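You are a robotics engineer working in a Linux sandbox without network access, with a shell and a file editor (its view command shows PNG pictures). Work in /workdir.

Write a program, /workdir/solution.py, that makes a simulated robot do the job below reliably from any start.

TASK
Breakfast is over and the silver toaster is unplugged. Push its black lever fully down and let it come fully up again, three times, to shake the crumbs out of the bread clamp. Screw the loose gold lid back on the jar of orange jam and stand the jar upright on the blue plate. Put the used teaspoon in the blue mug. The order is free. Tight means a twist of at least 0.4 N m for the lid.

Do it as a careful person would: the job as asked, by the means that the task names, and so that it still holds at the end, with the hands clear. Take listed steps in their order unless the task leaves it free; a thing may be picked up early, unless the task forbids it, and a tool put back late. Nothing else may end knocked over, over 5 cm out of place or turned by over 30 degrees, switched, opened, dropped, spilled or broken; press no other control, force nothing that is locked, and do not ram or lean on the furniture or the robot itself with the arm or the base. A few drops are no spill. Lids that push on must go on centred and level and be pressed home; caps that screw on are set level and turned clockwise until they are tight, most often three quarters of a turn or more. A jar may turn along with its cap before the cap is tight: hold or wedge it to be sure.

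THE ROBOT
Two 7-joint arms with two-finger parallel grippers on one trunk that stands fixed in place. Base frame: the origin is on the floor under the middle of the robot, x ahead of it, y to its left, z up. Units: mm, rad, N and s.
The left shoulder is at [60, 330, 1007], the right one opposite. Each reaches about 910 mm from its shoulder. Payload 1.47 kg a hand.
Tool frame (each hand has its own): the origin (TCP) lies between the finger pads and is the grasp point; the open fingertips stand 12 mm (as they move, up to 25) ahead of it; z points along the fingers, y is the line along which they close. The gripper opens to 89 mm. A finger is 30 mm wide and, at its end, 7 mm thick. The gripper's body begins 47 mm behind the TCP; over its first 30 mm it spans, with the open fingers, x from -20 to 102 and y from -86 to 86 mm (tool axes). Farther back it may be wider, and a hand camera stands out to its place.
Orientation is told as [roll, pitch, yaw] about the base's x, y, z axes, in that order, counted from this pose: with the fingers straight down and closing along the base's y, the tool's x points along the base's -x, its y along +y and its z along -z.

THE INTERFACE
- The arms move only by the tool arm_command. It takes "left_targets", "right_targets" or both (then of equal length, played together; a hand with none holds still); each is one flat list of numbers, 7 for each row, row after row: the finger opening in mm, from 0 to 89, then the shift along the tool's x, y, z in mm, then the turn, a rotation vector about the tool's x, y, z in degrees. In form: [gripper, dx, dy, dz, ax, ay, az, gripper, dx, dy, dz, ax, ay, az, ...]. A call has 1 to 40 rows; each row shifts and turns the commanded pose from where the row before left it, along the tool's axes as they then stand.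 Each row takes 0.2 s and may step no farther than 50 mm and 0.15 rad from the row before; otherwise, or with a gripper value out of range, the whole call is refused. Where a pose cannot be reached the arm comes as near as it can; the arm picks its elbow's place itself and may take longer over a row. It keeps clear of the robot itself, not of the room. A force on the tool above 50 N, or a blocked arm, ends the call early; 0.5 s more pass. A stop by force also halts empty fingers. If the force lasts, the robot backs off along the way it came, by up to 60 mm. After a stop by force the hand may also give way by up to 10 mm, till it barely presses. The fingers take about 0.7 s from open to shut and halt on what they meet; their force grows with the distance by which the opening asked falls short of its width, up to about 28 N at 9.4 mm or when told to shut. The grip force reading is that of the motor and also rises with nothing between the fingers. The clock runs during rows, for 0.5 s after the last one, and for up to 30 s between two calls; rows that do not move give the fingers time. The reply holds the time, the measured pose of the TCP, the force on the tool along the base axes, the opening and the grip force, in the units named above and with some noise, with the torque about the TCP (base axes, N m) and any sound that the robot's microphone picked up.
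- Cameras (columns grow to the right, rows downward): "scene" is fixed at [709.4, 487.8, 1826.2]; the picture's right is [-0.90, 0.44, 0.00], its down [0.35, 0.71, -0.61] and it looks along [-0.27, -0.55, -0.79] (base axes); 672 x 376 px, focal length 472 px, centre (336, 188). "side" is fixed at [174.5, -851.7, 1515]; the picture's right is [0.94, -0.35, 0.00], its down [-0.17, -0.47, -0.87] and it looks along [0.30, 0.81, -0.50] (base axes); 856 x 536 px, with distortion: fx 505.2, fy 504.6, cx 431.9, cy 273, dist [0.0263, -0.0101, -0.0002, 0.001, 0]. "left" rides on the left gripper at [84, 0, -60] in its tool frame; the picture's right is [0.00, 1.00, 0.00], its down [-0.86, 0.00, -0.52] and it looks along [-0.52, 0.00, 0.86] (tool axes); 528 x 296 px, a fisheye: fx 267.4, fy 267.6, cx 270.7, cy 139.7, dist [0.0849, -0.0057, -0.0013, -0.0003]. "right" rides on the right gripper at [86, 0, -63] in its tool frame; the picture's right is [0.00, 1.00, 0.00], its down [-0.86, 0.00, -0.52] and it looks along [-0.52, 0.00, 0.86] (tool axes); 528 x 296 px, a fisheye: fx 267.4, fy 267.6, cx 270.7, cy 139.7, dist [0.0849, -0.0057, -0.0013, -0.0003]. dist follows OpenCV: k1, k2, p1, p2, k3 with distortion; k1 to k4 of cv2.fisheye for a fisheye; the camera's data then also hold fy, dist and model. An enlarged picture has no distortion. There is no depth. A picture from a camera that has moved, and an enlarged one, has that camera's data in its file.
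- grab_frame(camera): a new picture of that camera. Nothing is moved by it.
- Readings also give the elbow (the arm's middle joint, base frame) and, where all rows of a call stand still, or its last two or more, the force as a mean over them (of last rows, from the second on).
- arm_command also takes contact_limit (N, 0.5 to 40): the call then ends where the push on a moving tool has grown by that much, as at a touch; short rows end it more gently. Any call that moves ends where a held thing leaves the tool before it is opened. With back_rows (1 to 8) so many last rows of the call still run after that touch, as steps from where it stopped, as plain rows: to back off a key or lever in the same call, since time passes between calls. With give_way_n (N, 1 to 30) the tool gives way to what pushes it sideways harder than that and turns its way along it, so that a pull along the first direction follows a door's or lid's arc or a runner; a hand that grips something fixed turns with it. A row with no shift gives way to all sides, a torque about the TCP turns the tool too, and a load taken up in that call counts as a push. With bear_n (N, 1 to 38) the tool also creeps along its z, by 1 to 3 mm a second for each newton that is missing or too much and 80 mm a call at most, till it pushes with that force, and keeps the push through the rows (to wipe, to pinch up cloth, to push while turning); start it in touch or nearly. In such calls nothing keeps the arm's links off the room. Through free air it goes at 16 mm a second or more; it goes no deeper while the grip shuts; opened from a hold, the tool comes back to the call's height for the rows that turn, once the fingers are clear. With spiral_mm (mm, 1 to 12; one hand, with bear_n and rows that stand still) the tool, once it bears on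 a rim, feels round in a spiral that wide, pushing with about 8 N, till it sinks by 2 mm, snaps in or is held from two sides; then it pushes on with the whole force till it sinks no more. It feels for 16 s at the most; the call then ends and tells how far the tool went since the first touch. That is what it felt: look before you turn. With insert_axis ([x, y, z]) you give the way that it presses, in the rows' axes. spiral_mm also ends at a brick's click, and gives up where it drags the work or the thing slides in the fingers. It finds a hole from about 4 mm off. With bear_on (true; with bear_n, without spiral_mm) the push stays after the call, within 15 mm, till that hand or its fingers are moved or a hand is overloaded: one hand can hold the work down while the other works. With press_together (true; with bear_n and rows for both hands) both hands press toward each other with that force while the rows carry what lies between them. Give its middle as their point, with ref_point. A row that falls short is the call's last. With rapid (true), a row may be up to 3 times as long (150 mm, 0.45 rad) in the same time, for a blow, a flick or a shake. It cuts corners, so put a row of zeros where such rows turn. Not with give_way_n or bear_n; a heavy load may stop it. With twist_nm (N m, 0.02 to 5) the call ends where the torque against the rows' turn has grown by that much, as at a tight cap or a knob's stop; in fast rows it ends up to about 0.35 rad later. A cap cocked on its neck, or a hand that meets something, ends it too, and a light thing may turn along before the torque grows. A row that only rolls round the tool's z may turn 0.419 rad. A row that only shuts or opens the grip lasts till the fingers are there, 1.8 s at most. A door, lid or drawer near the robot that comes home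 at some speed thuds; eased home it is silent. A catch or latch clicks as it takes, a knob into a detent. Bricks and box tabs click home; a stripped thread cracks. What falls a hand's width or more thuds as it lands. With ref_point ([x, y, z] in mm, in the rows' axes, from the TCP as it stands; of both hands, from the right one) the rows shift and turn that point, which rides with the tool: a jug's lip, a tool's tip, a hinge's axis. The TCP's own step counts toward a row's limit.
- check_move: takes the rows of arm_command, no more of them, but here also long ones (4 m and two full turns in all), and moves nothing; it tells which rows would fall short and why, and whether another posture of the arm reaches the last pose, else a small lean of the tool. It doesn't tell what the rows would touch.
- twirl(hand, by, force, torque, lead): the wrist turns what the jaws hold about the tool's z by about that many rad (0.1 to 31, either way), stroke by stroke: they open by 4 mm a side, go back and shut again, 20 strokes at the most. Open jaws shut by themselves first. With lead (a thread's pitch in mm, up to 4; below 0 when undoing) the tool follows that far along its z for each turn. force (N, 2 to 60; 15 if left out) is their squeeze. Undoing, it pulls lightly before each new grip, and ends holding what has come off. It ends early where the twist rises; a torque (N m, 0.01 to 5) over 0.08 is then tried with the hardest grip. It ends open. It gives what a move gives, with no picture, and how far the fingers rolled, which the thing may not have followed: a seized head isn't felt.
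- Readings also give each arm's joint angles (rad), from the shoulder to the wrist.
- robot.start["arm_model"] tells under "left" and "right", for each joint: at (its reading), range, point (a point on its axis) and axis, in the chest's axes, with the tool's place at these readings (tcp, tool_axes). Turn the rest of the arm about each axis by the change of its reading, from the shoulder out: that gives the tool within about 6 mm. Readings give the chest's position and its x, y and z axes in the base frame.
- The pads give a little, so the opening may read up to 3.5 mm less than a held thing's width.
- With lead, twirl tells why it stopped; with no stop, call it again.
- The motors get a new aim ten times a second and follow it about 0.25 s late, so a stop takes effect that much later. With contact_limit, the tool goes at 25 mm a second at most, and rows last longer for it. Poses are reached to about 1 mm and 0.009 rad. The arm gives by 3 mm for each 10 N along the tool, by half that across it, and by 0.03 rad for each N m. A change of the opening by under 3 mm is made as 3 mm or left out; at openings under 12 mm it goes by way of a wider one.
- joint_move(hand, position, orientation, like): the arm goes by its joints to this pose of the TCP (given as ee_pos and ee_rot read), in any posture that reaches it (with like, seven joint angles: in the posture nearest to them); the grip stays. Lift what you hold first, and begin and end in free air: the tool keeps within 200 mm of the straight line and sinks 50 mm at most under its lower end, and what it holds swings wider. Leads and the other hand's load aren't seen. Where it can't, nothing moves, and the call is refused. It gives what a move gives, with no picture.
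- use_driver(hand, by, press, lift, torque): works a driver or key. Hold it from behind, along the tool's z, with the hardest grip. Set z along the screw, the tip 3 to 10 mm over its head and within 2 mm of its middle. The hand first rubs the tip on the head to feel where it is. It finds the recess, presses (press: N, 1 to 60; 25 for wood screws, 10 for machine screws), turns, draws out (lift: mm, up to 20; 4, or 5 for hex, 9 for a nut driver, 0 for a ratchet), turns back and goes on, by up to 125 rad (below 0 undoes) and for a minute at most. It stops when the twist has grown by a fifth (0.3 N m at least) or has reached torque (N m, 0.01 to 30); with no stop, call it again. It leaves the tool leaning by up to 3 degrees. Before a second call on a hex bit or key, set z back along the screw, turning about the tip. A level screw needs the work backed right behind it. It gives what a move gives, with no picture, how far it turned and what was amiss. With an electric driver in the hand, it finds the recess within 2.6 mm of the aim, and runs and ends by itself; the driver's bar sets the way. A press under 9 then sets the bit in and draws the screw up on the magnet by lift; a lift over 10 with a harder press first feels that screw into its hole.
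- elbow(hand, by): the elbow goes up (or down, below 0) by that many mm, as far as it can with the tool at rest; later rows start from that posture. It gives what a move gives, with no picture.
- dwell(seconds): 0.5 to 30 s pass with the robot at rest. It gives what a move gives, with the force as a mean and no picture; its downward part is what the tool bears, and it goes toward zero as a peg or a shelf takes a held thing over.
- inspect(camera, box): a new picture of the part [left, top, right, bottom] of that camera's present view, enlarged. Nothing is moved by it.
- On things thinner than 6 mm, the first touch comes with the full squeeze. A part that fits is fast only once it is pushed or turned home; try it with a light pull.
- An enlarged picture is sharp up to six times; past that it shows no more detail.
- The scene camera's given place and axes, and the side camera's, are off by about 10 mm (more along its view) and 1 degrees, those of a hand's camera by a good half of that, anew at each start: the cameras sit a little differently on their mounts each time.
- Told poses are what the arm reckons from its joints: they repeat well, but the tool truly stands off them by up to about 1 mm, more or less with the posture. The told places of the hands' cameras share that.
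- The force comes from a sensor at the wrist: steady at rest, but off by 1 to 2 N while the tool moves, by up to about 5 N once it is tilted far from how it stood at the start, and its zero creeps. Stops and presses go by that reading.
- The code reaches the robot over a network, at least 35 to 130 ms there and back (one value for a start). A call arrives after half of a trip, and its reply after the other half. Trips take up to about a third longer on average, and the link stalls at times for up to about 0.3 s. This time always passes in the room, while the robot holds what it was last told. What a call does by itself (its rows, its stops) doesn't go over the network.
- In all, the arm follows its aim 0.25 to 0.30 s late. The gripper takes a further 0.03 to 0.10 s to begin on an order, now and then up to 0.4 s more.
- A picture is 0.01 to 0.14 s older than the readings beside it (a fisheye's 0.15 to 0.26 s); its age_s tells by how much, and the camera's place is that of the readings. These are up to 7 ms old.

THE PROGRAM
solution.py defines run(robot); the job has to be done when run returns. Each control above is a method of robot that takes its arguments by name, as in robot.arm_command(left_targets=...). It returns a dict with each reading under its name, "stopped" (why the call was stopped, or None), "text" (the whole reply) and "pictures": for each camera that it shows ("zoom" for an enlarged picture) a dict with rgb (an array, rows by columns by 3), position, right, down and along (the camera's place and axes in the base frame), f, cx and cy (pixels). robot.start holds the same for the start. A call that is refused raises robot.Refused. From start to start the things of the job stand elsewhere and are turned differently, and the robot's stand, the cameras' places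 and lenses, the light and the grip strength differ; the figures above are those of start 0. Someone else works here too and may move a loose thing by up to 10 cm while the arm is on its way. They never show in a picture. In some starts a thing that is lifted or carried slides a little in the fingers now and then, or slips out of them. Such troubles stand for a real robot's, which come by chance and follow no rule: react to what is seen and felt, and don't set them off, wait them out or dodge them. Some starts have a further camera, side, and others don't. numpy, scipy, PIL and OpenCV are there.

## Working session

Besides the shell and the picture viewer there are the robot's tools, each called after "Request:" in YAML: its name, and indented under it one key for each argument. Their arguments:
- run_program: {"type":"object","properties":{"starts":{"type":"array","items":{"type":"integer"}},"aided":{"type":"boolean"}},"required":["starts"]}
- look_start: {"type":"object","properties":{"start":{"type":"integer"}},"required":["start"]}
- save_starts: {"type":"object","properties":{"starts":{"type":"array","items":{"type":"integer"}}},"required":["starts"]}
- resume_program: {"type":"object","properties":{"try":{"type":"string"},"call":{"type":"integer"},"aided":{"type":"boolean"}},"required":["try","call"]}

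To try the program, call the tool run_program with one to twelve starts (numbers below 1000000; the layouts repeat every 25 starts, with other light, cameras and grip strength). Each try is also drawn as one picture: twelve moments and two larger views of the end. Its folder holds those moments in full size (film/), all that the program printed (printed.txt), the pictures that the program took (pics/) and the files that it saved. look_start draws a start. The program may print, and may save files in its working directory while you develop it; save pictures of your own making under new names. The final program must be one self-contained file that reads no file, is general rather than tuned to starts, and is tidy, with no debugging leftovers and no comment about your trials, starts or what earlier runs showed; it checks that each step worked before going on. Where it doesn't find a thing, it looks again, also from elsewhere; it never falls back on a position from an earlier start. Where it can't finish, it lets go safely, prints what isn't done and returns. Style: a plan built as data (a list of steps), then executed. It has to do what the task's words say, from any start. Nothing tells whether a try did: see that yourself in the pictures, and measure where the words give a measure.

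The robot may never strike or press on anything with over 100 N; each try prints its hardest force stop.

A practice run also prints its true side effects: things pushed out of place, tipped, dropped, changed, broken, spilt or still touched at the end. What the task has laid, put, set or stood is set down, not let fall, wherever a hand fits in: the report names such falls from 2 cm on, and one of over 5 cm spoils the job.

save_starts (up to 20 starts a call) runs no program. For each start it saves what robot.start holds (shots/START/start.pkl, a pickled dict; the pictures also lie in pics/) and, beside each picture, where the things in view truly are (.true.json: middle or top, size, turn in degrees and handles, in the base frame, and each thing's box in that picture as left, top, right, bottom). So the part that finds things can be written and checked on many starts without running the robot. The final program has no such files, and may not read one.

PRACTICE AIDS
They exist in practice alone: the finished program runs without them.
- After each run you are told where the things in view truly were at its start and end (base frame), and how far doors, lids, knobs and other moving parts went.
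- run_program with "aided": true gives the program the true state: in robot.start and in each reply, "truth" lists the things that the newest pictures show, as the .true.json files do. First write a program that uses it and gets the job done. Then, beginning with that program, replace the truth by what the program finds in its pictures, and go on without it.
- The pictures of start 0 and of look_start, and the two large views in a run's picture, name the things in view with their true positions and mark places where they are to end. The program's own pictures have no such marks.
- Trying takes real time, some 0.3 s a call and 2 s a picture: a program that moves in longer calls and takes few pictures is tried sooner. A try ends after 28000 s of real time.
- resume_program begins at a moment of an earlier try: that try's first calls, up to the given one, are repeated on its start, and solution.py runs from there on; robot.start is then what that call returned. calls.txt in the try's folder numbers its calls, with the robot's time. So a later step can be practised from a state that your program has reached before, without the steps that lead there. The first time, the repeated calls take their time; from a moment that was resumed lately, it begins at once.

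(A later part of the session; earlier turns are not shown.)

Request:
run_program:
  starts: [1000,1001,1002,1003,1004,1005]

```text
start 1000: the program ran to its end; ended at 647 s after 346 calls; force stops 0; side effects: none; picture: runs/047_start1000/film.png
truly, at the start (base frame, mm): toaster lever middle [881.0, 70.0, 1041.0], slid to -0.0 (shut 0.0, open 76.0); apricot jam jar middle [552.0, -107.0, 966.0], turned 132.0 degrees; side plate top [470.0, 205.0, 921.0], turned -168.0 degrees; teaspoon middle [430.0, -412.0, 922.0], turned -80.0 degrees; mug blue top [713.0, -156.0, 922.0], turned 72.0 degrees; third tripod leg middle [405.0, 585.0, 958.0], turned to 2.7 degrees (shut 0.0, open 52.0); second tripod leg middle [408.0, 572.0, 928.0], turned to 2.2 degrees (shut 0.0, open 52.0); first tripod leg middle [404.0, 615.0, 930.0], turned to 7.7 degrees (shut 0.0, open 52.0); phone tripod middle [591.0, 610.0, 948.0], turned 97.0 degrees; lid middle [500.0, 20.0, 922.0], turned -90.0 degrees
truly, at the end (base frame, mm): toaster lever middle [881.0, 70.0, 1041.0], slid to -0.0 (shut 0.0, open 76.0); apricot jam jar middle [471.0, 205.0, 973.0], turned 152.0 degrees; side plate top [470.0, 205.0, 921.0], turned -168.0 degrees; teaspoon middle [720.0, -143.0, 983.0], turned -122.0 degrees; mug blue top [713.0, -156.0, 922.0], turned 72.0 degrees; third tripod leg middle [405.0, 585.0, 958.0], turned to 2.7 degrees (shut 0.0, open 52.0); lid middle [471.0, 205.0, 1021.0], turned 29.0 degrees; second tripod leg middle [408.0, 572.0, 928.0], turned to 2.2 degrees (shut 0.0, open 52.0); first tripod leg middle [404.0, 615.0, 930.0], turned to 7.7 degrees (shut 0.0, open 52.0)
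truly, parts that move: toaster lever slides from 0 (shut) to 76 (open) mm: -0 at the start, -0 to 76 on the way, -0 at the end; third tripod leg turns from 0 (shut) to 52 (open) degrees: 2.7 at the start, 2.7 to 2.7 on the way, 2.7 at the end; second tripod leg turns from 0 (shut) to 52 (open) degrees: 2.2 at the start, 2.2 to 2.2 on the way, 2.2 at the end; first tripod leg turns from 0 (shut) to 52 (open) degrees: 7.7 at the start, 7.7 to 7.7 on the way, 7.7 at the end; kettle lid turns from 0 (shut) to 82 (open) degrees: -0 at the start, -0 to -0 on the way, -0 at the end; kettle switch turns from 0 (shut) to 14 (open) degrees: 0 at the start, 0 to 0 on the way, 0 at the end; toaster browning dial turns from 0 (shut) to 250 (open) degrees: 100 at the start, 100 to 100 on the way, 100 at the end; toaster cancel button slides from 0 (shut) to 2 (open) mm: -0 at the start, -0 to -0 on the way, -0 at the end
The job is done.

start 1001: the program ran to its end; ended at 925 s after 516 calls; force stops 0; side effects: none; picture: runs/047_start1001/film.png
truly, at the start (base frame, mm): toaster lever middle [931.0, 120.0, 1041.0], slid to -0.0 (shut 0.0, open 76.0); apricot jam jar middle [691.0, 77.0, 966.0], turned -175.0 degrees; side plate top [524.0, 479.0, 921.0], turned -82.0 degrees; teaspoon middle [536.0, -97.0, 922.0], turned -64.0 degrees; mug blue top [617.0, -400.0, 922.0], turned -126.0 degrees; lid middle [550.0, 70.0, 922.0], turned -90.0 degrees
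truly, at the end (base frame, mm): toaster lever middle [931.0, 120.0, 1041.0], slid to -0.0 (shut 0.0, open 76.0); apricot jam jar middle [524.0, 478.0, 973.0], turned -138.0 degrees; side plate top [524.0, 479.0, 921.0], turned -82.0 degrees; teaspoon middle [633.0, -385.0, 985.0], turned -142.0 degrees; mug blue top [617.0, -400.0, 922.0], turned -126.0 degrees; lid middle [524.0, 478.0, 1021.0], turned 80.0 degrees; third tripod leg middle [455.0, 635.0, 958.0], turned to 2.7 degrees (shut 0.0, open 52.0); side plate middle [524.0, 479.0, 925.0], turned -82.0 degrees; second tripod leg middle [458.0, 622.0, 928.0], turned to 2.2 degrees (shut 0.0, open 52.0); first tripod leg middle [454.0, 665.0, 930.0], turned to 7.7 degrees (shut 0.0, open 52.0)
truly, parts that move: toaster lever slides from 0 (shut) to 76 (open) mm: -0 at the start, -0 to 76 on the way, -0 at the end; third tripod leg turns from 0 (shut) to 52 (open) degrees: 2.7 at the start, 2.7 to 2.7 on the way, 2.7 at the end; second tripod leg turns from 0 (shut) to 52 (open) degrees: 2.2 at the start, 2.2 to 2.2 on the way, 2.2 at the end; first tripod leg turns from 0 (shut) to 52 (open) degrees: 7.7 at the start, 7.7 to 7.7 on the way, 7.7 at the end; kettle switch turns from 0 (shut) to 14 (open) degrees: 0 at the start, 0 to 0 on the way, 0 at the end; kettle lid turns from 0 (shut) to 82 (open) degrees: -0 at the start, -0 to -0 on the way, -0 at the end; toaster browning dial turns from 0 (shut) to 250 (open) degrees: 100 at the start, 100 to 100 on the way, 100 at the end; toaster cancel button slides from 0 (shut) to 2 (open) mm: -0 at the start, -0 to -0 on the way, -0 at the end
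Setback: the right arm was stopped: stopped in row 7 (right hand): the held thing left the tool; the commanded pose is now the measured one
Setback: the spoon was not found
Setback: the spoon was not found
The job is done.

start 1002: the program ran to its end; ended at 722 s after 406 calls; force stops 0; side effects: none; picture: runs/047_start1002/film.png
truly, at the start (base frame, mm): toaster lever middle [831.0, 20.0, 1041.0], slid to -0.0 (shut 0.0, open 76.0); apricot jam jar middle [617.0, -96.0, 966.0], turned 20.0 degrees; side plate top [415.0, 163.0, 921.0], turned -13.0 degrees; teaspoon middle [462.0, -287.0, 922.0], turned 91.0 degrees; mug blue top [466.0, -477.0, 922.0], turned -139.0 degrees; side plate middle [415.0, 163.0, 925.0], turned -13.0 degrees; lid middle [450.0, -30.0, 922.0], turned -90.0 degrees; mug middle [452.0, -489.0, 962.0], turned -139.0 degrees
truly, at the end (base frame, mm): toaster lever middle [831.0, 20.0, 1041.0], slid to -0.0 (shut 0.0, open 76.0); apricot jam jar middle [416.0, 163.0, 973.0], turned 26.0 degrees; side plate top [415.0, 163.0, 921.0], turned -13.0 degrees; teaspoon middle [471.0, -492.0, 982.0], turned 117.0 degrees; mug blue top [466.0, -477.0, 922.0], turned -139.0 degrees; third tripod leg middle [355.0, 535.0, 958.0], turned to 2.7 degrees (shut 0.0, open 52.0); mug middle [452.0, -489.0, 962.0], turned -139.0 degrees; second tripod leg middle [358.0, 522.0, 928.0], turned to 2.2 degrees (shut 0.0, open 52.0); first tripod leg middle [354.0, 565.0, 930.0], turned to 7.7 degrees (shut 0.0, open 52.0); lid middle [416.0, 163.0, 1021.0], turned 17.0 degrees; phone tripod middle [541.0, 560.0, 948.0], turned 97.0 degrees
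truly, parts that move: toaster lever slides from 0 (shut) to 76 (open) mm: -0 at the start, -0 to 76 on the way, -0 at the end; third tripod leg turns from 0 (shut) to 52 (open) degrees: 2.7 at the start, 2.7 to 2.7 on the way, 2.7 at the end; second tripod leg turns from 0 (shut) to 52 (open) degrees: 2.2 at the start, 2.2 to 2.2 on the way, 2.2 at the end; first tripod leg turns from 0 (shut) to 52 (open) degrees: 7.7 at the start, 7.7 to 7.7 on the way, 7.7 at the end; toaster browning dial turns from 0 (shut) to 250 (open) degrees: 100 at the start, 100 to 100 on the way, 100 at the end; kettle switch turns from 0 (shut) to 14 (open) degrees: 0 at the start, 0 to 0 on the way, 0 at the end; kettle lid turns from 0 (shut) to 82 (open) degrees: -0 at the start, -0 to -0 on the way, -0 at the end; toaster cancel button slides from 0 (shut) to 2 (open) mm: -0 at the start, -0 to -0 on the way, -0 at the end
Setback: the right arm was stopped: stopped in row 2 (right hand): the held thing left the tool; the commanded pose is now the measured one
The job is done.

start 1003: the program ran to its end; ended at 644 s after 347 calls; force stops 0; side effects: none; picture: runs/047_start1003/film.png
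truly, at the start (base frame, mm): toaster lever middle [881.0, 70.0, 1041.0], slid to -0.0 (shut 0.0, open 76.0); apricot jam jar middle [464.0, 134.0, 966.0], turned -179.0 degrees; side plate top [491.0, 312.0, 921.0], turned 88.0 degrees; teaspoon middle [682.0, -100.0, 922.0], turned 78.0 degrees; mug blue top [472.0, -186.0, 922.0], turned -176.0 degrees; mug middle [454.0, -187.0, 962.0], turned -176.0 degrees; lid middle [500.0, 20.0, 922.0], turned -90.0 degrees
truly, at the end (base frame, mm): toaster lever middle [881.0, 70.0, 1041.0], slid to -0.0 (shut 0.0, open 76.0); apricot jam jar middle [494.0, 311.0, 973.0], turned -157.0 degrees; side plate top [491.0, 312.0, 921.0], turned 88.0 degrees; teaspoon middle [467.0, -172.0, 982.0], turned -79.0 degrees; mug blue top [472.0, -186.0, 922.0], turned -176.0 degrees; lid middle [494.0, 311.0, 1021.0], turned -154.0 degrees; third tripod leg middle [405.0, 585.0, 958.0], turned to 2.7 degrees (shut 0.0, open 52.0); second tripod leg middle [408.0, 572.0, 928.0], turned to 2.2 degrees (shut 0.0, open 52.0); first tripod leg middle [404.0, 615.0, 930.0], turned to 7.7 degrees (shut 0.0, open 52.0); side plate middle [491.0, 312.0, 925.0], turned 88.0 degrees; mug middle [454.0, -187.0, 962.0], turned -176.0 degrees
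truly, parts that move: toaster lever slides from 0 (shut) to 76 (open) mm: -0 at the start, -0 to 76 on the way, -0 at the end; third tripod leg turns from 0 (shut) to 52 (open) degrees: 2.7 at the start, 2.7 to 2.7 on the way, 2.7 at the end; second tripod leg turns from 0 (shut) to 52 (open) degrees: 2.2 at the start, 2.2 to 2.2 on the way, 2.2 at the end; first tripod leg turns from 0 (shut) to 52 (open) degrees: 7.7 at the start, 7.7 to 7.7 on the way, 7.7 at the end; kettle lid turns from 0 (shut) to 82 (open) degrees: -0 at the start, -0 to -0 on the way, -0 at the end; kettle switch turns from 0 (shut) to 14 (open) degrees: 0 at the start, 0 to 0 on the way, 0 at the end; toaster browning dial turns from 0 (shut) to 250 (open) degrees: 100 at the start, 100 to 100 on the way, 100 at the end; toaster cancel button slides from 0 (shut) to 2 (open) mm: -0 at the start, -0 to -0 on the way, -0 at the end
The job is done.

start 1004: the program ran to its end; ended at 620 s after 343 calls; force stops 0; side effects: none; picture: runs/047_start1004/film.png
truly, at the start (base frame, mm): toaster lever middle [831.0, 120.0, 1041.0], slid to -0.0 (shut 0.0, open 76.0); apricot jam jar middle [556.0, -75.0, 966.0], turned -38.0 degrees; side plate top [421.0, 359.0, 921.0], turned -83.0 degrees; teaspoon middle [468.0, -240.0, 922.0], turned 147.0 degrees; mug blue top [738.0, -223.0, 922.0], turned -89.0 degrees; third tripod leg middle [355.0, 635.0, 958.0], turned to 2.7 degrees (shut 0.0, open 52.0); second tripod leg middle [358.0, 622.0, 928.0], turned to 2.2 degrees (shut 0.0, open 52.0); first tripod leg middle [354.0, 665.0, 930.0], turned to 7.7 degrees (shut 0.0, open 52.0); side plate middle [421.0, 359.0, 925.0], turned -83.0 degrees
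truly, at the end (base frame, mm): toaster lever middle [831.0, 120.0, 1041.0], slid to -0.0 (shut 0.0, open 76.0); apricot jam jar middle [422.0, 359.0, 973.0], turned 6.0 degrees; side plate top [421.0, 359.0, 921.0], turned -83.0 degrees; teaspoon middle [747.0, -229.0, 980.0], turned 145.0 degrees; mug blue top [738.0, -223.0, 922.0], turned -89.0 degrees; lid middle [422.0, 359.0, 1021.0], turned 54.0 degrees; side plate middle [421.0, 359.0, 925.0], turned -83.0 degrees; third tripod leg middle [355.0, 635.0, 958.0], turned to 2.7 degrees (shut 0.0, open 52.0); second tripod leg middle [358.0, 622.0, 928.0], turned to 2.2 degrees (shut 0.0, open 52.0); first tripod leg middle [354.0, 665.0, 930.0], turned to 7.7 degrees (shut 0.0, open 52.0)
truly, parts that move: toaster lever slides from 0 (shut) to 76 (open) mm: -0 at the start, -0 to 76 on the way, -0 at the end; third tripod leg turns from 0 (shut) to 52 (open) degrees: 2.7 at the start, 2.7 to 2.7 on the way, 2.7 at the end; second tripod leg turns from 0 (shut) to 52 (open) degrees: 2.2 at the start, 2.2 to 2.2 on the way, 2.2 at the end; first tripod leg turns from 0 (shut) to 52 (open) degrees: 7.7 at the start, 7.7 to 7.7 on the way, 7.7 at the end; kettle switch turns from 0 (shut) to 14 (open) degrees: 0 at the start, 0 to 0 on the way, 0 at the end; kettle lid turns from 0 (shut) to 82 (open) degrees: -0 at the start, -0 to -0 on the way, -0 at the end; toaster browning dial turns from 0 (shut) to 250 (open) degrees: 100 at the start, 100 to 100 on the way, 100 at the end; toaster cancel button slides from 0 (shut) to 2 (open) mm: -0 at the start, -0 to -0 on the way, -0 at the end
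The job is done.

start 1005: the program ran to its end; ended at 837 s after 469 calls; force stops 0; side effects: none; picture: runs/047_start1005/film.png
truly, at the start (base frame, mm): toaster lever middle [881.0, 120.0, 1041.0], slid to -0.0 (shut 0.0, open 76.0); apricot jam jar middle [709.0, 53.0, 966.0], turned 57.0 degrees; side plate top [509.0, 466.0, 921.0], turned -6.0 degrees; teaspoon middle [411.0, -63.0, 922.0], turned 63.0 degrees; mug blue top [733.0, -250.0, 922.0], turned 82.0 degrees; lid middle [500.0, 70.0, 922.0], turned -90.0 degrees; side plate middle [509.0, 466.0, 925.0], turned -6.0 degrees
truly, at the end (base frame, mm): toaster lever middle [881.0, 120.0, 1041.0], slid to -0.0 (shut 0.0, open 76.0); apricot jam jar middle [511.0, 465.0, 973.0], turned 95.0 degrees; side plate top [509.0, 466.0, 921.0], turned -6.0 degrees; teaspoon middle [745.0, -238.0, 984.0], turned -106.0 degrees; mug blue top [733.0, -250.0, 922.0], turned 82.0 degrees; lid middle [511.0, 465.0, 1021.0], turned -10.0 degrees; third tripod leg middle [405.0, 635.0, 958.0], turned to 2.7 degrees (shut 0.0, open 52.0); second tripod leg middle [408.0, 622.0, 928.0], turned to 2.2 degrees (shut 0.0, open 52.0); side plate middle [509.0, 466.0, 925.0], turned -6.0 degrees; first tripod leg middle [404.0, 665.0, 930.0], turned to 7.7 degrees (shut 0.0, open 52.0)
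truly, parts that move: toaster lever slides from 0 (shut) to 76 (open) mm: -0 at the start, -0 to 76 on the way, -0 at the end; third tripod leg turns from 0 (shut) to 52 (open) degrees: 2.7 at the start, 2.7 to 2.7 on the way, 2.7 at the end; second tripod leg turns from 0 (shut) to 52 (open) degrees: 2.2 at the start, 2.2 to 2.2 on the way, 2.2 at the end; first tripod leg turns from 0 (shut) to 52 (open) degrees: 7.7 at the start, 7.7 to 7.7 on the way, 7.7 at the end; kettle switch turns from 0 (shut) to 14 (open) degrees: 0 at the start, 0 to 0 on the way, 0 at the end; kettle lid turns from 0 (shut) to 82 (open) degrees: -0 at the start, -0 to -0 on the way, -0 at the end; toaster browning dial turns from 0 (shut) to 250 (open) degrees: 100 at the start, 100 to 100 on the way, 100 at the end; toaster cancel button slides from 0 (shut) to 2 (open) mm: -0 at the start, -0 to -0 on the way, -0 at the end
Setback: the right arm was stopped: stopped in row 7 (right hand): the held thing left the tool; the commanded pose is now the measured one
The job is done.
```

View /workdir/runs/047_start1001/film.png

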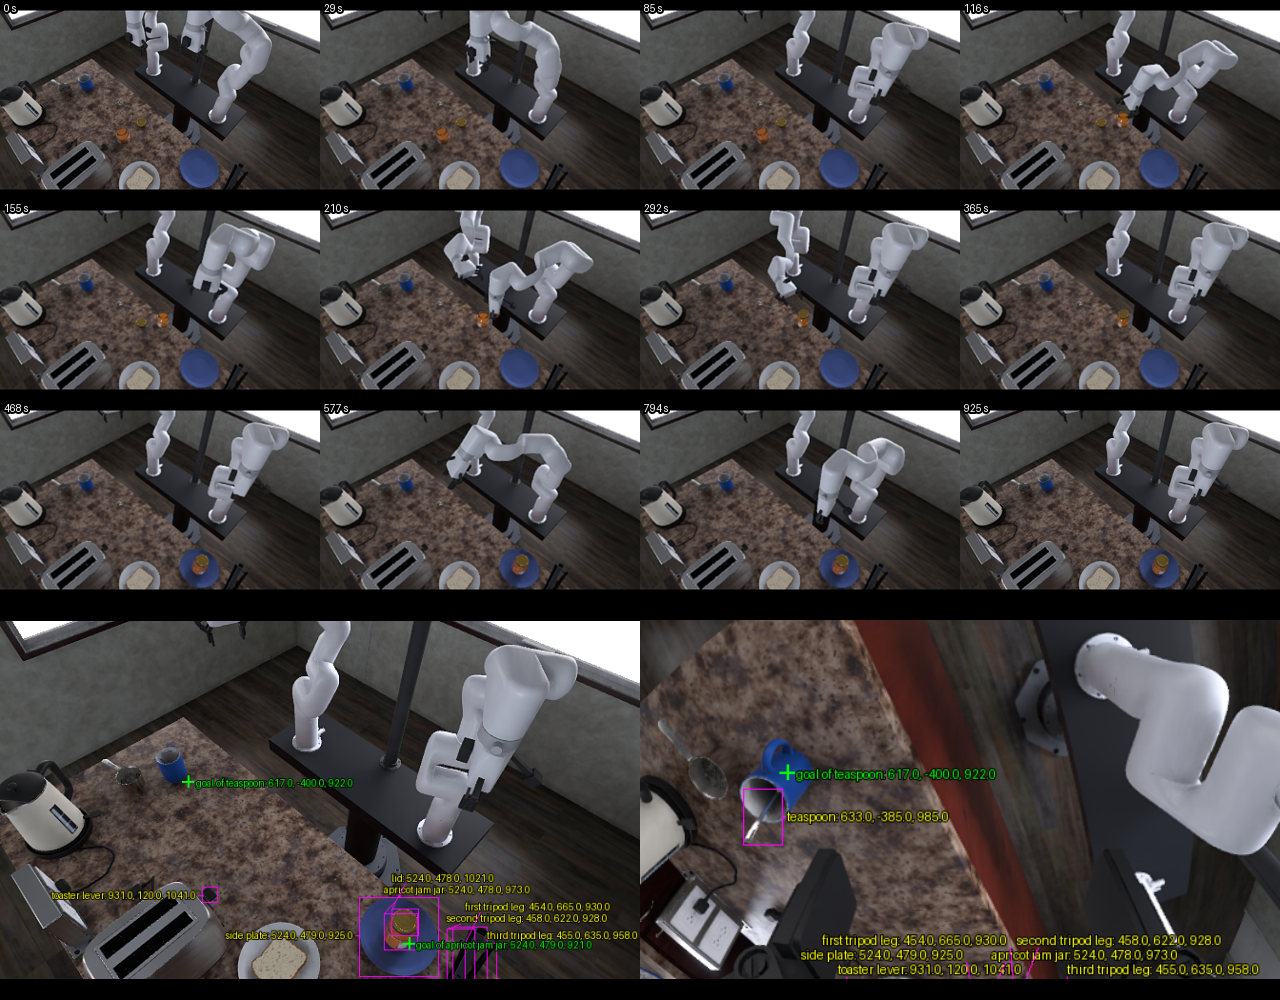

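```bash
cd /workdir; ls runs/047_start1001 runs/047_start1001/film; ls runs/047_start1001/pics | grep png | tr '\n' ' '; for r in 1001 1002 1005; do grep -n -i -E "left the|stop" runs/047_start$r/calls.txt | head -3; done; tail -3 runs/047_start1001/calls.txt
```

```text
runs/047_start1001:
calls.txt
film
film.png
pics
printed.txt
solution.py

runs/047_start1001/film:
00_0s.png
01_29s.png
02_85s.png
03_116s.png
04_155s.png
05_210s.png
06_292s.png
07_365s.png
08_468s.png
09_577s.png
10_794s.png
11_925s.png
000_left.png 000_right.png 000_scene.png 000_side.png 005_zoom.png 008_zoom.png 012_zoom.png 015_zoom.png 019_zoom.png 024_zoom.png 027_zoom.png 031_zoom.png 034_zoom.png 038_zoom.png 058_zoom.png 061_zoom.png 065_zoom.png 081_zoom.png 084_zoom.png 088_zoom.png 091_zoom.png 094_zoom.png 099_zoom.png 103_zoom.png 107_zoom.png 110_zoom.png 113_zoom.png 120_zoom.png 123_zoom.png 127_zoom.png 136_zoom.png 139_zoom.png 143_zoom.png 197_zoom.png 201_zoom.png 204_zoom.png 207_zoom.png 210_zoom.png 215_zoom.png 218_zoom.png 221_zoom.png 225_zoom.png 228_zoom.png 235_zoom.png 238_zoom.png 241_zoom.png 248_zoom.png 258_zoom.png 262_zoom.png 265_zoom.png 268_zoom.png 271_zoom.png 276_zoom.png 279_zoom.png 282_zoom.png 285_zoom.png 288_zoom.png 295_zoom.png 306_zoom.png 317_zoom.png 329_zoom.png 336_zoom.png 339_zoom.png 343_zoom.png 346_zoom.png 349_zoom.png 353_zoom.png 356_zoom.png 359_zoom.png 362_zoom.png 366_zoom.png 372_zoom.png 375_zoom.png 394_zoom.png 397_zoom.png 401_zoom.png 404_zoom.png 407_zoom.png 411_zoom.png 414_zoom.png 417_zoom.png 420_zoom.png 423_zoom.png 430_zoom.png 433_zoom.png 450_zoom.png 454_zoom.png 464_zoom.png 467_zoom.png 470_zoom.png 473_zoom.png 476_zoom.png 480_zoom.png 483_zoom.png 487_zoom.png 490_zoom.png 493_zoom.png 499_zoom.png 502_zoom.png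 505_zoom.png 508_zoom.png 511_zoom.png 516_zoom.png 519_zoom.png 522_zoom.png 525_zoom.png 528_zoom.png 534_zoom.png 538_zoom.png 541_zoom.png 544_zoom.png 547_zoom.png 551_zoom.png 554_zoom.png 557_zoom.png 560_zoom.png 563_zoom.png 514 922.2 s arm_command
515 922.3 s inspect
516 924.8 s joint_move
```

```bash
cd /workdir; python - <<'EOF'
import json,cv2,numpy as np
out=[]
for n in (464,467,470,473,476,499,502,505,508,511,534,538,541,544,547):
    f=f'runs/047_start1001/pics/{n}_zoom'; j=json.load(open(f+'.json')); im=cv2.imread(f+'.png')
    A=np.c_[j['right'],j['down'],j['along']]; l=(np.array([617,-400,1010.])-j['position'])@A
    u,v=j['cx']+j['f']*l[0]/l[2],j['cy']+j['f']*l[1]/l[2]
    if l[2]>0: cv2.circle(im,(int(u),int(v)),3,(0,255,0),-1)
    out.append(cv2.resize(im,(300,int(300*im.shape[0]/im.shape[1])),interpolation=cv2.INTER_AREA))
cv2.imwrite('dev/m.png',np.vstack([np.hstack(out[i:i+5]) for i in range(0,15,5)]))
EOF
```

```text
(no output)
```

View /workdir/dev/m.png

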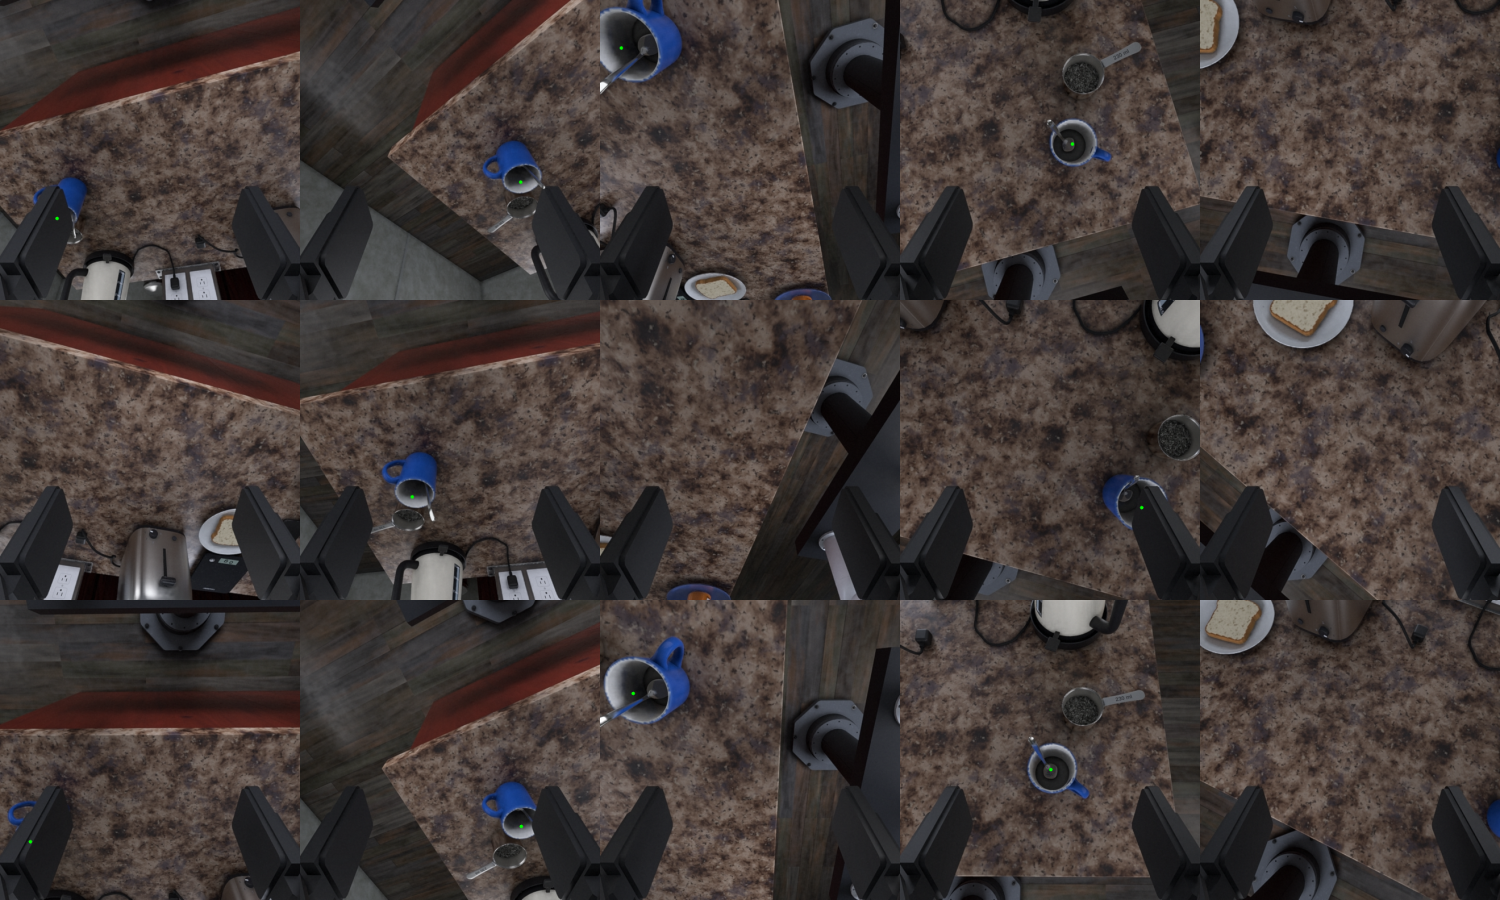

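```bash
cd /workdir/dev; cat t_plan.py; echo ------; cat t_spl.py; echo ------; cat t_spd.py; echo -----; cat only_spoon.py force_spoon.py; cp ../solution.py /workdir/dev/solution_v1.py
```

```text
from data import *
from summ import truth
g=src(*'abcdef'); globals().update({k:v for k,v in g.items() if k!='__name__'})
def setup(s,rng=None):
    st=pickle.load(open(f'/workdir/shots/{s}/start.pkl','rb')); T=truth(s); rb=NS(start=st); arms=[Arm(rb,st,h) for h in('left','right')]
    P={}
    if 'lid' not in T: T['lid']={'centre':np.array(T['toaster lever']['handles'][0])-[262,50,0]}
    for n,k in dict(lid='lid',jar='apricot jam jar',mug='mug blue_top',plate='side plate_top',spoon='teaspoon').items(): P[n]=at(ctr(T[k]),915)
    P['lever']=at(T['toaster lever']['handles'][0],1077)
    K=Kitchen(915.,None,P,T['mug blue_top']['yaw'],T['teaspoon']['yaw']); edge=P['lid'][0]-120; K.edge=edge
    if rng is not None:
        n=['lid','jar','mug','spoon','plate'][rng.integers(5)]; old=P[n]
        for _ in range(200):
            P[n]=old+heading(rng.uniform(0,360))*rng.uniform(50,100); B=np.array(K.blocks(n))
            if (B[:,0]-B[:,4]).min()>edge and K.room(np.c_[B[:,:2],np.full(len(B),915+5.),np.zeros(len(B))],(n,))>B[:,4].max()+15: break
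        else: P[n]=old
        K.moved=n
    pts=np.array([(x,y) for x in np.arange(edge+5,900,10) for y in np.arange(-600,500,10.)]); keep=[K.room(np.array([[*p,920,0]]))>0 and gap(p,P['lever']+[-28,195,0])>100 for p in pts[abs(pts[:,1])<330]]
    K.bare=cKDTree(pts[abs(pts[:,1])<330][keep]); return K,arms
def d(r):
    if r is None: return 'NONE!!!'
    R=r.legs[0].poses[-1][1]; return f"{r.arm.name[0]} c{r.cost:.0f} dn{np.degrees(np.arcsin(-R[2,2])):.0f} rm{hand_room(K,r):.0f}"
if __name__=='__main__':
  seed=int(sys.argv[1]); 
  for s in range(25):
    K,arms=setup(s,np.random.default_rng(seed*100+s) if seed else None); t=time.time(); o=f'{s:2d} '+getattr(K,'moved','')+f" jar{K['jar'][:2].astype(int)} "
    o+='feel '+('ok' if choose(K,feeling_routes(K,arms)) else 'NONE!!!')
    if not screwing_routes(K,arms):
        r=route_to_work_spot(K,arms); o+=' | move '+d(r)
        if r: K.places['jar']=at(r.legs[1].poses[-1][0],915); o+=str(K['jar'][:2].astype(int))
    h=screwing_routes(K,arms); o+=' | hold '+(d(h[0])+' / '+d(h[1]) if h else 'NONE!!!')
    K.places['lid']=K['jar']+[0,0,95]; tgt=K['plate']+[0,0,6]; o+=' | serve '+d(choose(K,jar_routes(K,arms,tgt)))
    K.places['jar']=tgt; K.places['lid']=tgt+[0,0,95]
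    o+=' | lever '+d(choose(K,lever_routes(K,arms)))+' | spoon '+d(choose(K,spoon_routes(K,arms)))
    if not seed or 'NONE' in o or len(sys.argv)>2: print(o,f'{time.time()-t:.0f}s',flush=True)
------
from t_plan import *
from multiprocessing import Pool
def case(a):
    s,seed=a; rng=np.random.default_rng(seed*100+s); K,arms=setup(s); P=K.places
    P['jar']=K['plate']+[0,0,6]; P['lid']=K['jar']+[0,0,95]; old,ob=P['spoon'],K.bowl_bearing
    for _ in range(300):
        P['spoon']=old+heading(rng.uniform(0,360))*rng.uniform(55,100); K.bowl_bearing=ob+rng.uniform(-15,15); B=np.array(K.blocks('spoon'))
        if (B[:,0]-B[:,4]).min()>K.edge-10 and K.room(np.c_[B[:,:2],np.full(len(B),920.),np.zeros(len(B))],('spoon',))>20: break
    if s==17 and seed==0: P['spoon']=at((462,-338),915); K.bowl_bearing=-124
    r=choose(K,spoon_routes(K,arms)); fb=None
    if r is None and 'route_to_lay_spoon' in globals(): fb=route_to_lay_spoon(K,arms)
    al=heading(K.bowl_bearing); m=K['mug']-K['spoon']
    return s,seed,r is not None,fb is not None,P['spoon'][:2].round().tolist(),round(K.bowl_bearing),'mug rel',round(m@al),round(np.cross(al,m)[2])
if __name__=='__main__':
    R=Pool(os.cpu_count()).map(case,[(s,k) for s in range(25) for k in range(int(sys.argv[1]))],chunksize=1)
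    print(len(R),'direct',sum(r[2] for r in R),'fallback',sum(r[3] for r in R))
    for r in R:
        if not r[2] and not r[3]: print(r)
------
from t_plan import *
from multiprocessing import Pool
def make(s,seed):
    rng=np.random.default_rng(seed*100+s); K,arms=setup(s); P=K.places
    P['jar']=K['plate']+[0,0,6]; P['lid']=K['jar']+[0,0,95]; del P['spoon']; P['spoon']=at((0,0),915)
    pts=np.array([(x,y) for x in np.arange(K.edge+5,900,10) for y in np.arange(-450,330,10.)])
    for _ in range(1000):
        P['spoon']=K['mug']+heading(bearing(arms[1].chain.shoulder-K['mug'])+rng.uniform(-100,100))*rng.uniform(45,140); K.bowl_bearing=rng.uniform(-180,180)
        B=K.on_spoon(np.arange(-68,69,8))
        if B[:,0].min()>K.edge-20 and P['spoon'][0]>K.edge+20 and min(gap(b,K['mug'])-r for b,r in zip(B,np.interp(np.arange(-68,69,8),(-68,20,45,70),(42,41,52,41))))>0: break
    keep=[K.room(np.array([[*p,920,0]]))>0 and gap(p,P['lever']+[-28,195,0])>100 for p in pts]; K.bare=cKDTree(pts[keep])
    return K,arms
def case(a):
    K,arms=make(*a); t=time.time()
    r=choose(K,spoon_routes(K,arms)); fb=None
    if r is None: fb=route_to_lay_spoon(K,arms)
    al=heading(K.bowl_bearing); m=K['mug']-K['spoon']
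    return *a,r is not None,fb is not None,K['spoon'][:2].round().tolist(),round(K.bowl_bearing),'mug rel',round(m@al),round(np.cross(al,m)[2]),'hdl',round(wrap(K.handle_bearing-bearing(-m))),round(time.time()-t)
if __name__=='__main__':
    R=Pool(2).map(case,[(s,k) for s in range(25) for k in range(int(sys.argv[1]))],chunksize=1)
    print(len(R),'direct',sum(r[2] for r in R),'fallback',sum(r[3] for r in R))
    for r in R:
        if not r[2] and not r[3]: print(r)
-----

del PLAN[:4]

def _run(robot):
    job = Job(robot); g = globals(); orig = spoon_shifting_routes; orig2 = spoon_routes
    combos = list(itertools.product(range(2), (-20, 8, -45), (0, 180), (0, 20, -20, 35, -35), (90, 105, 75, 60), (25, 125)))
    tests = [lambda c: c[1] == 8 and c[4] == 60, lambda c: c[1] == -45 and abs(c[3]) == 35 and c[4] == 75, lambda c: c[1] == 8 and c[4] == 105 and abs(c[3]) == 20, lambda c: c[1] == -45 and c[4] == 60 and abs(c[3]) == 20 and c[2] == 0]
    for k, t in enumerate(tests):
        g['spoon_shifting_routes'] = lambda K, A, T: (r for r, c in zip(orig(K, A, T), combos) if t(c))
        try:
            job.survey(); print('== STEP shift', k); job.make_room_for_spoon(); print('== STEP OK')
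        except Failed as e: print('Setback', k, e)
        job.withdraw()
    c2 = list(itertools.product(range(2), (15, 8, 0), (0, 10, -10), (0, 180), (45, -45, 65, -65)))
    g['spoon_routes'] = lambda K, A: (r for r, c in zip(orig2(K, A), c2) if c[3] == 180)
    try:
        job.survey(); print('== STEP flipped'); job.put_spoon_in_mug(); print('== STEP OK')
    except Failed as e: print('Setback flipped', e)
    job.withdraw(); job.survey()
```

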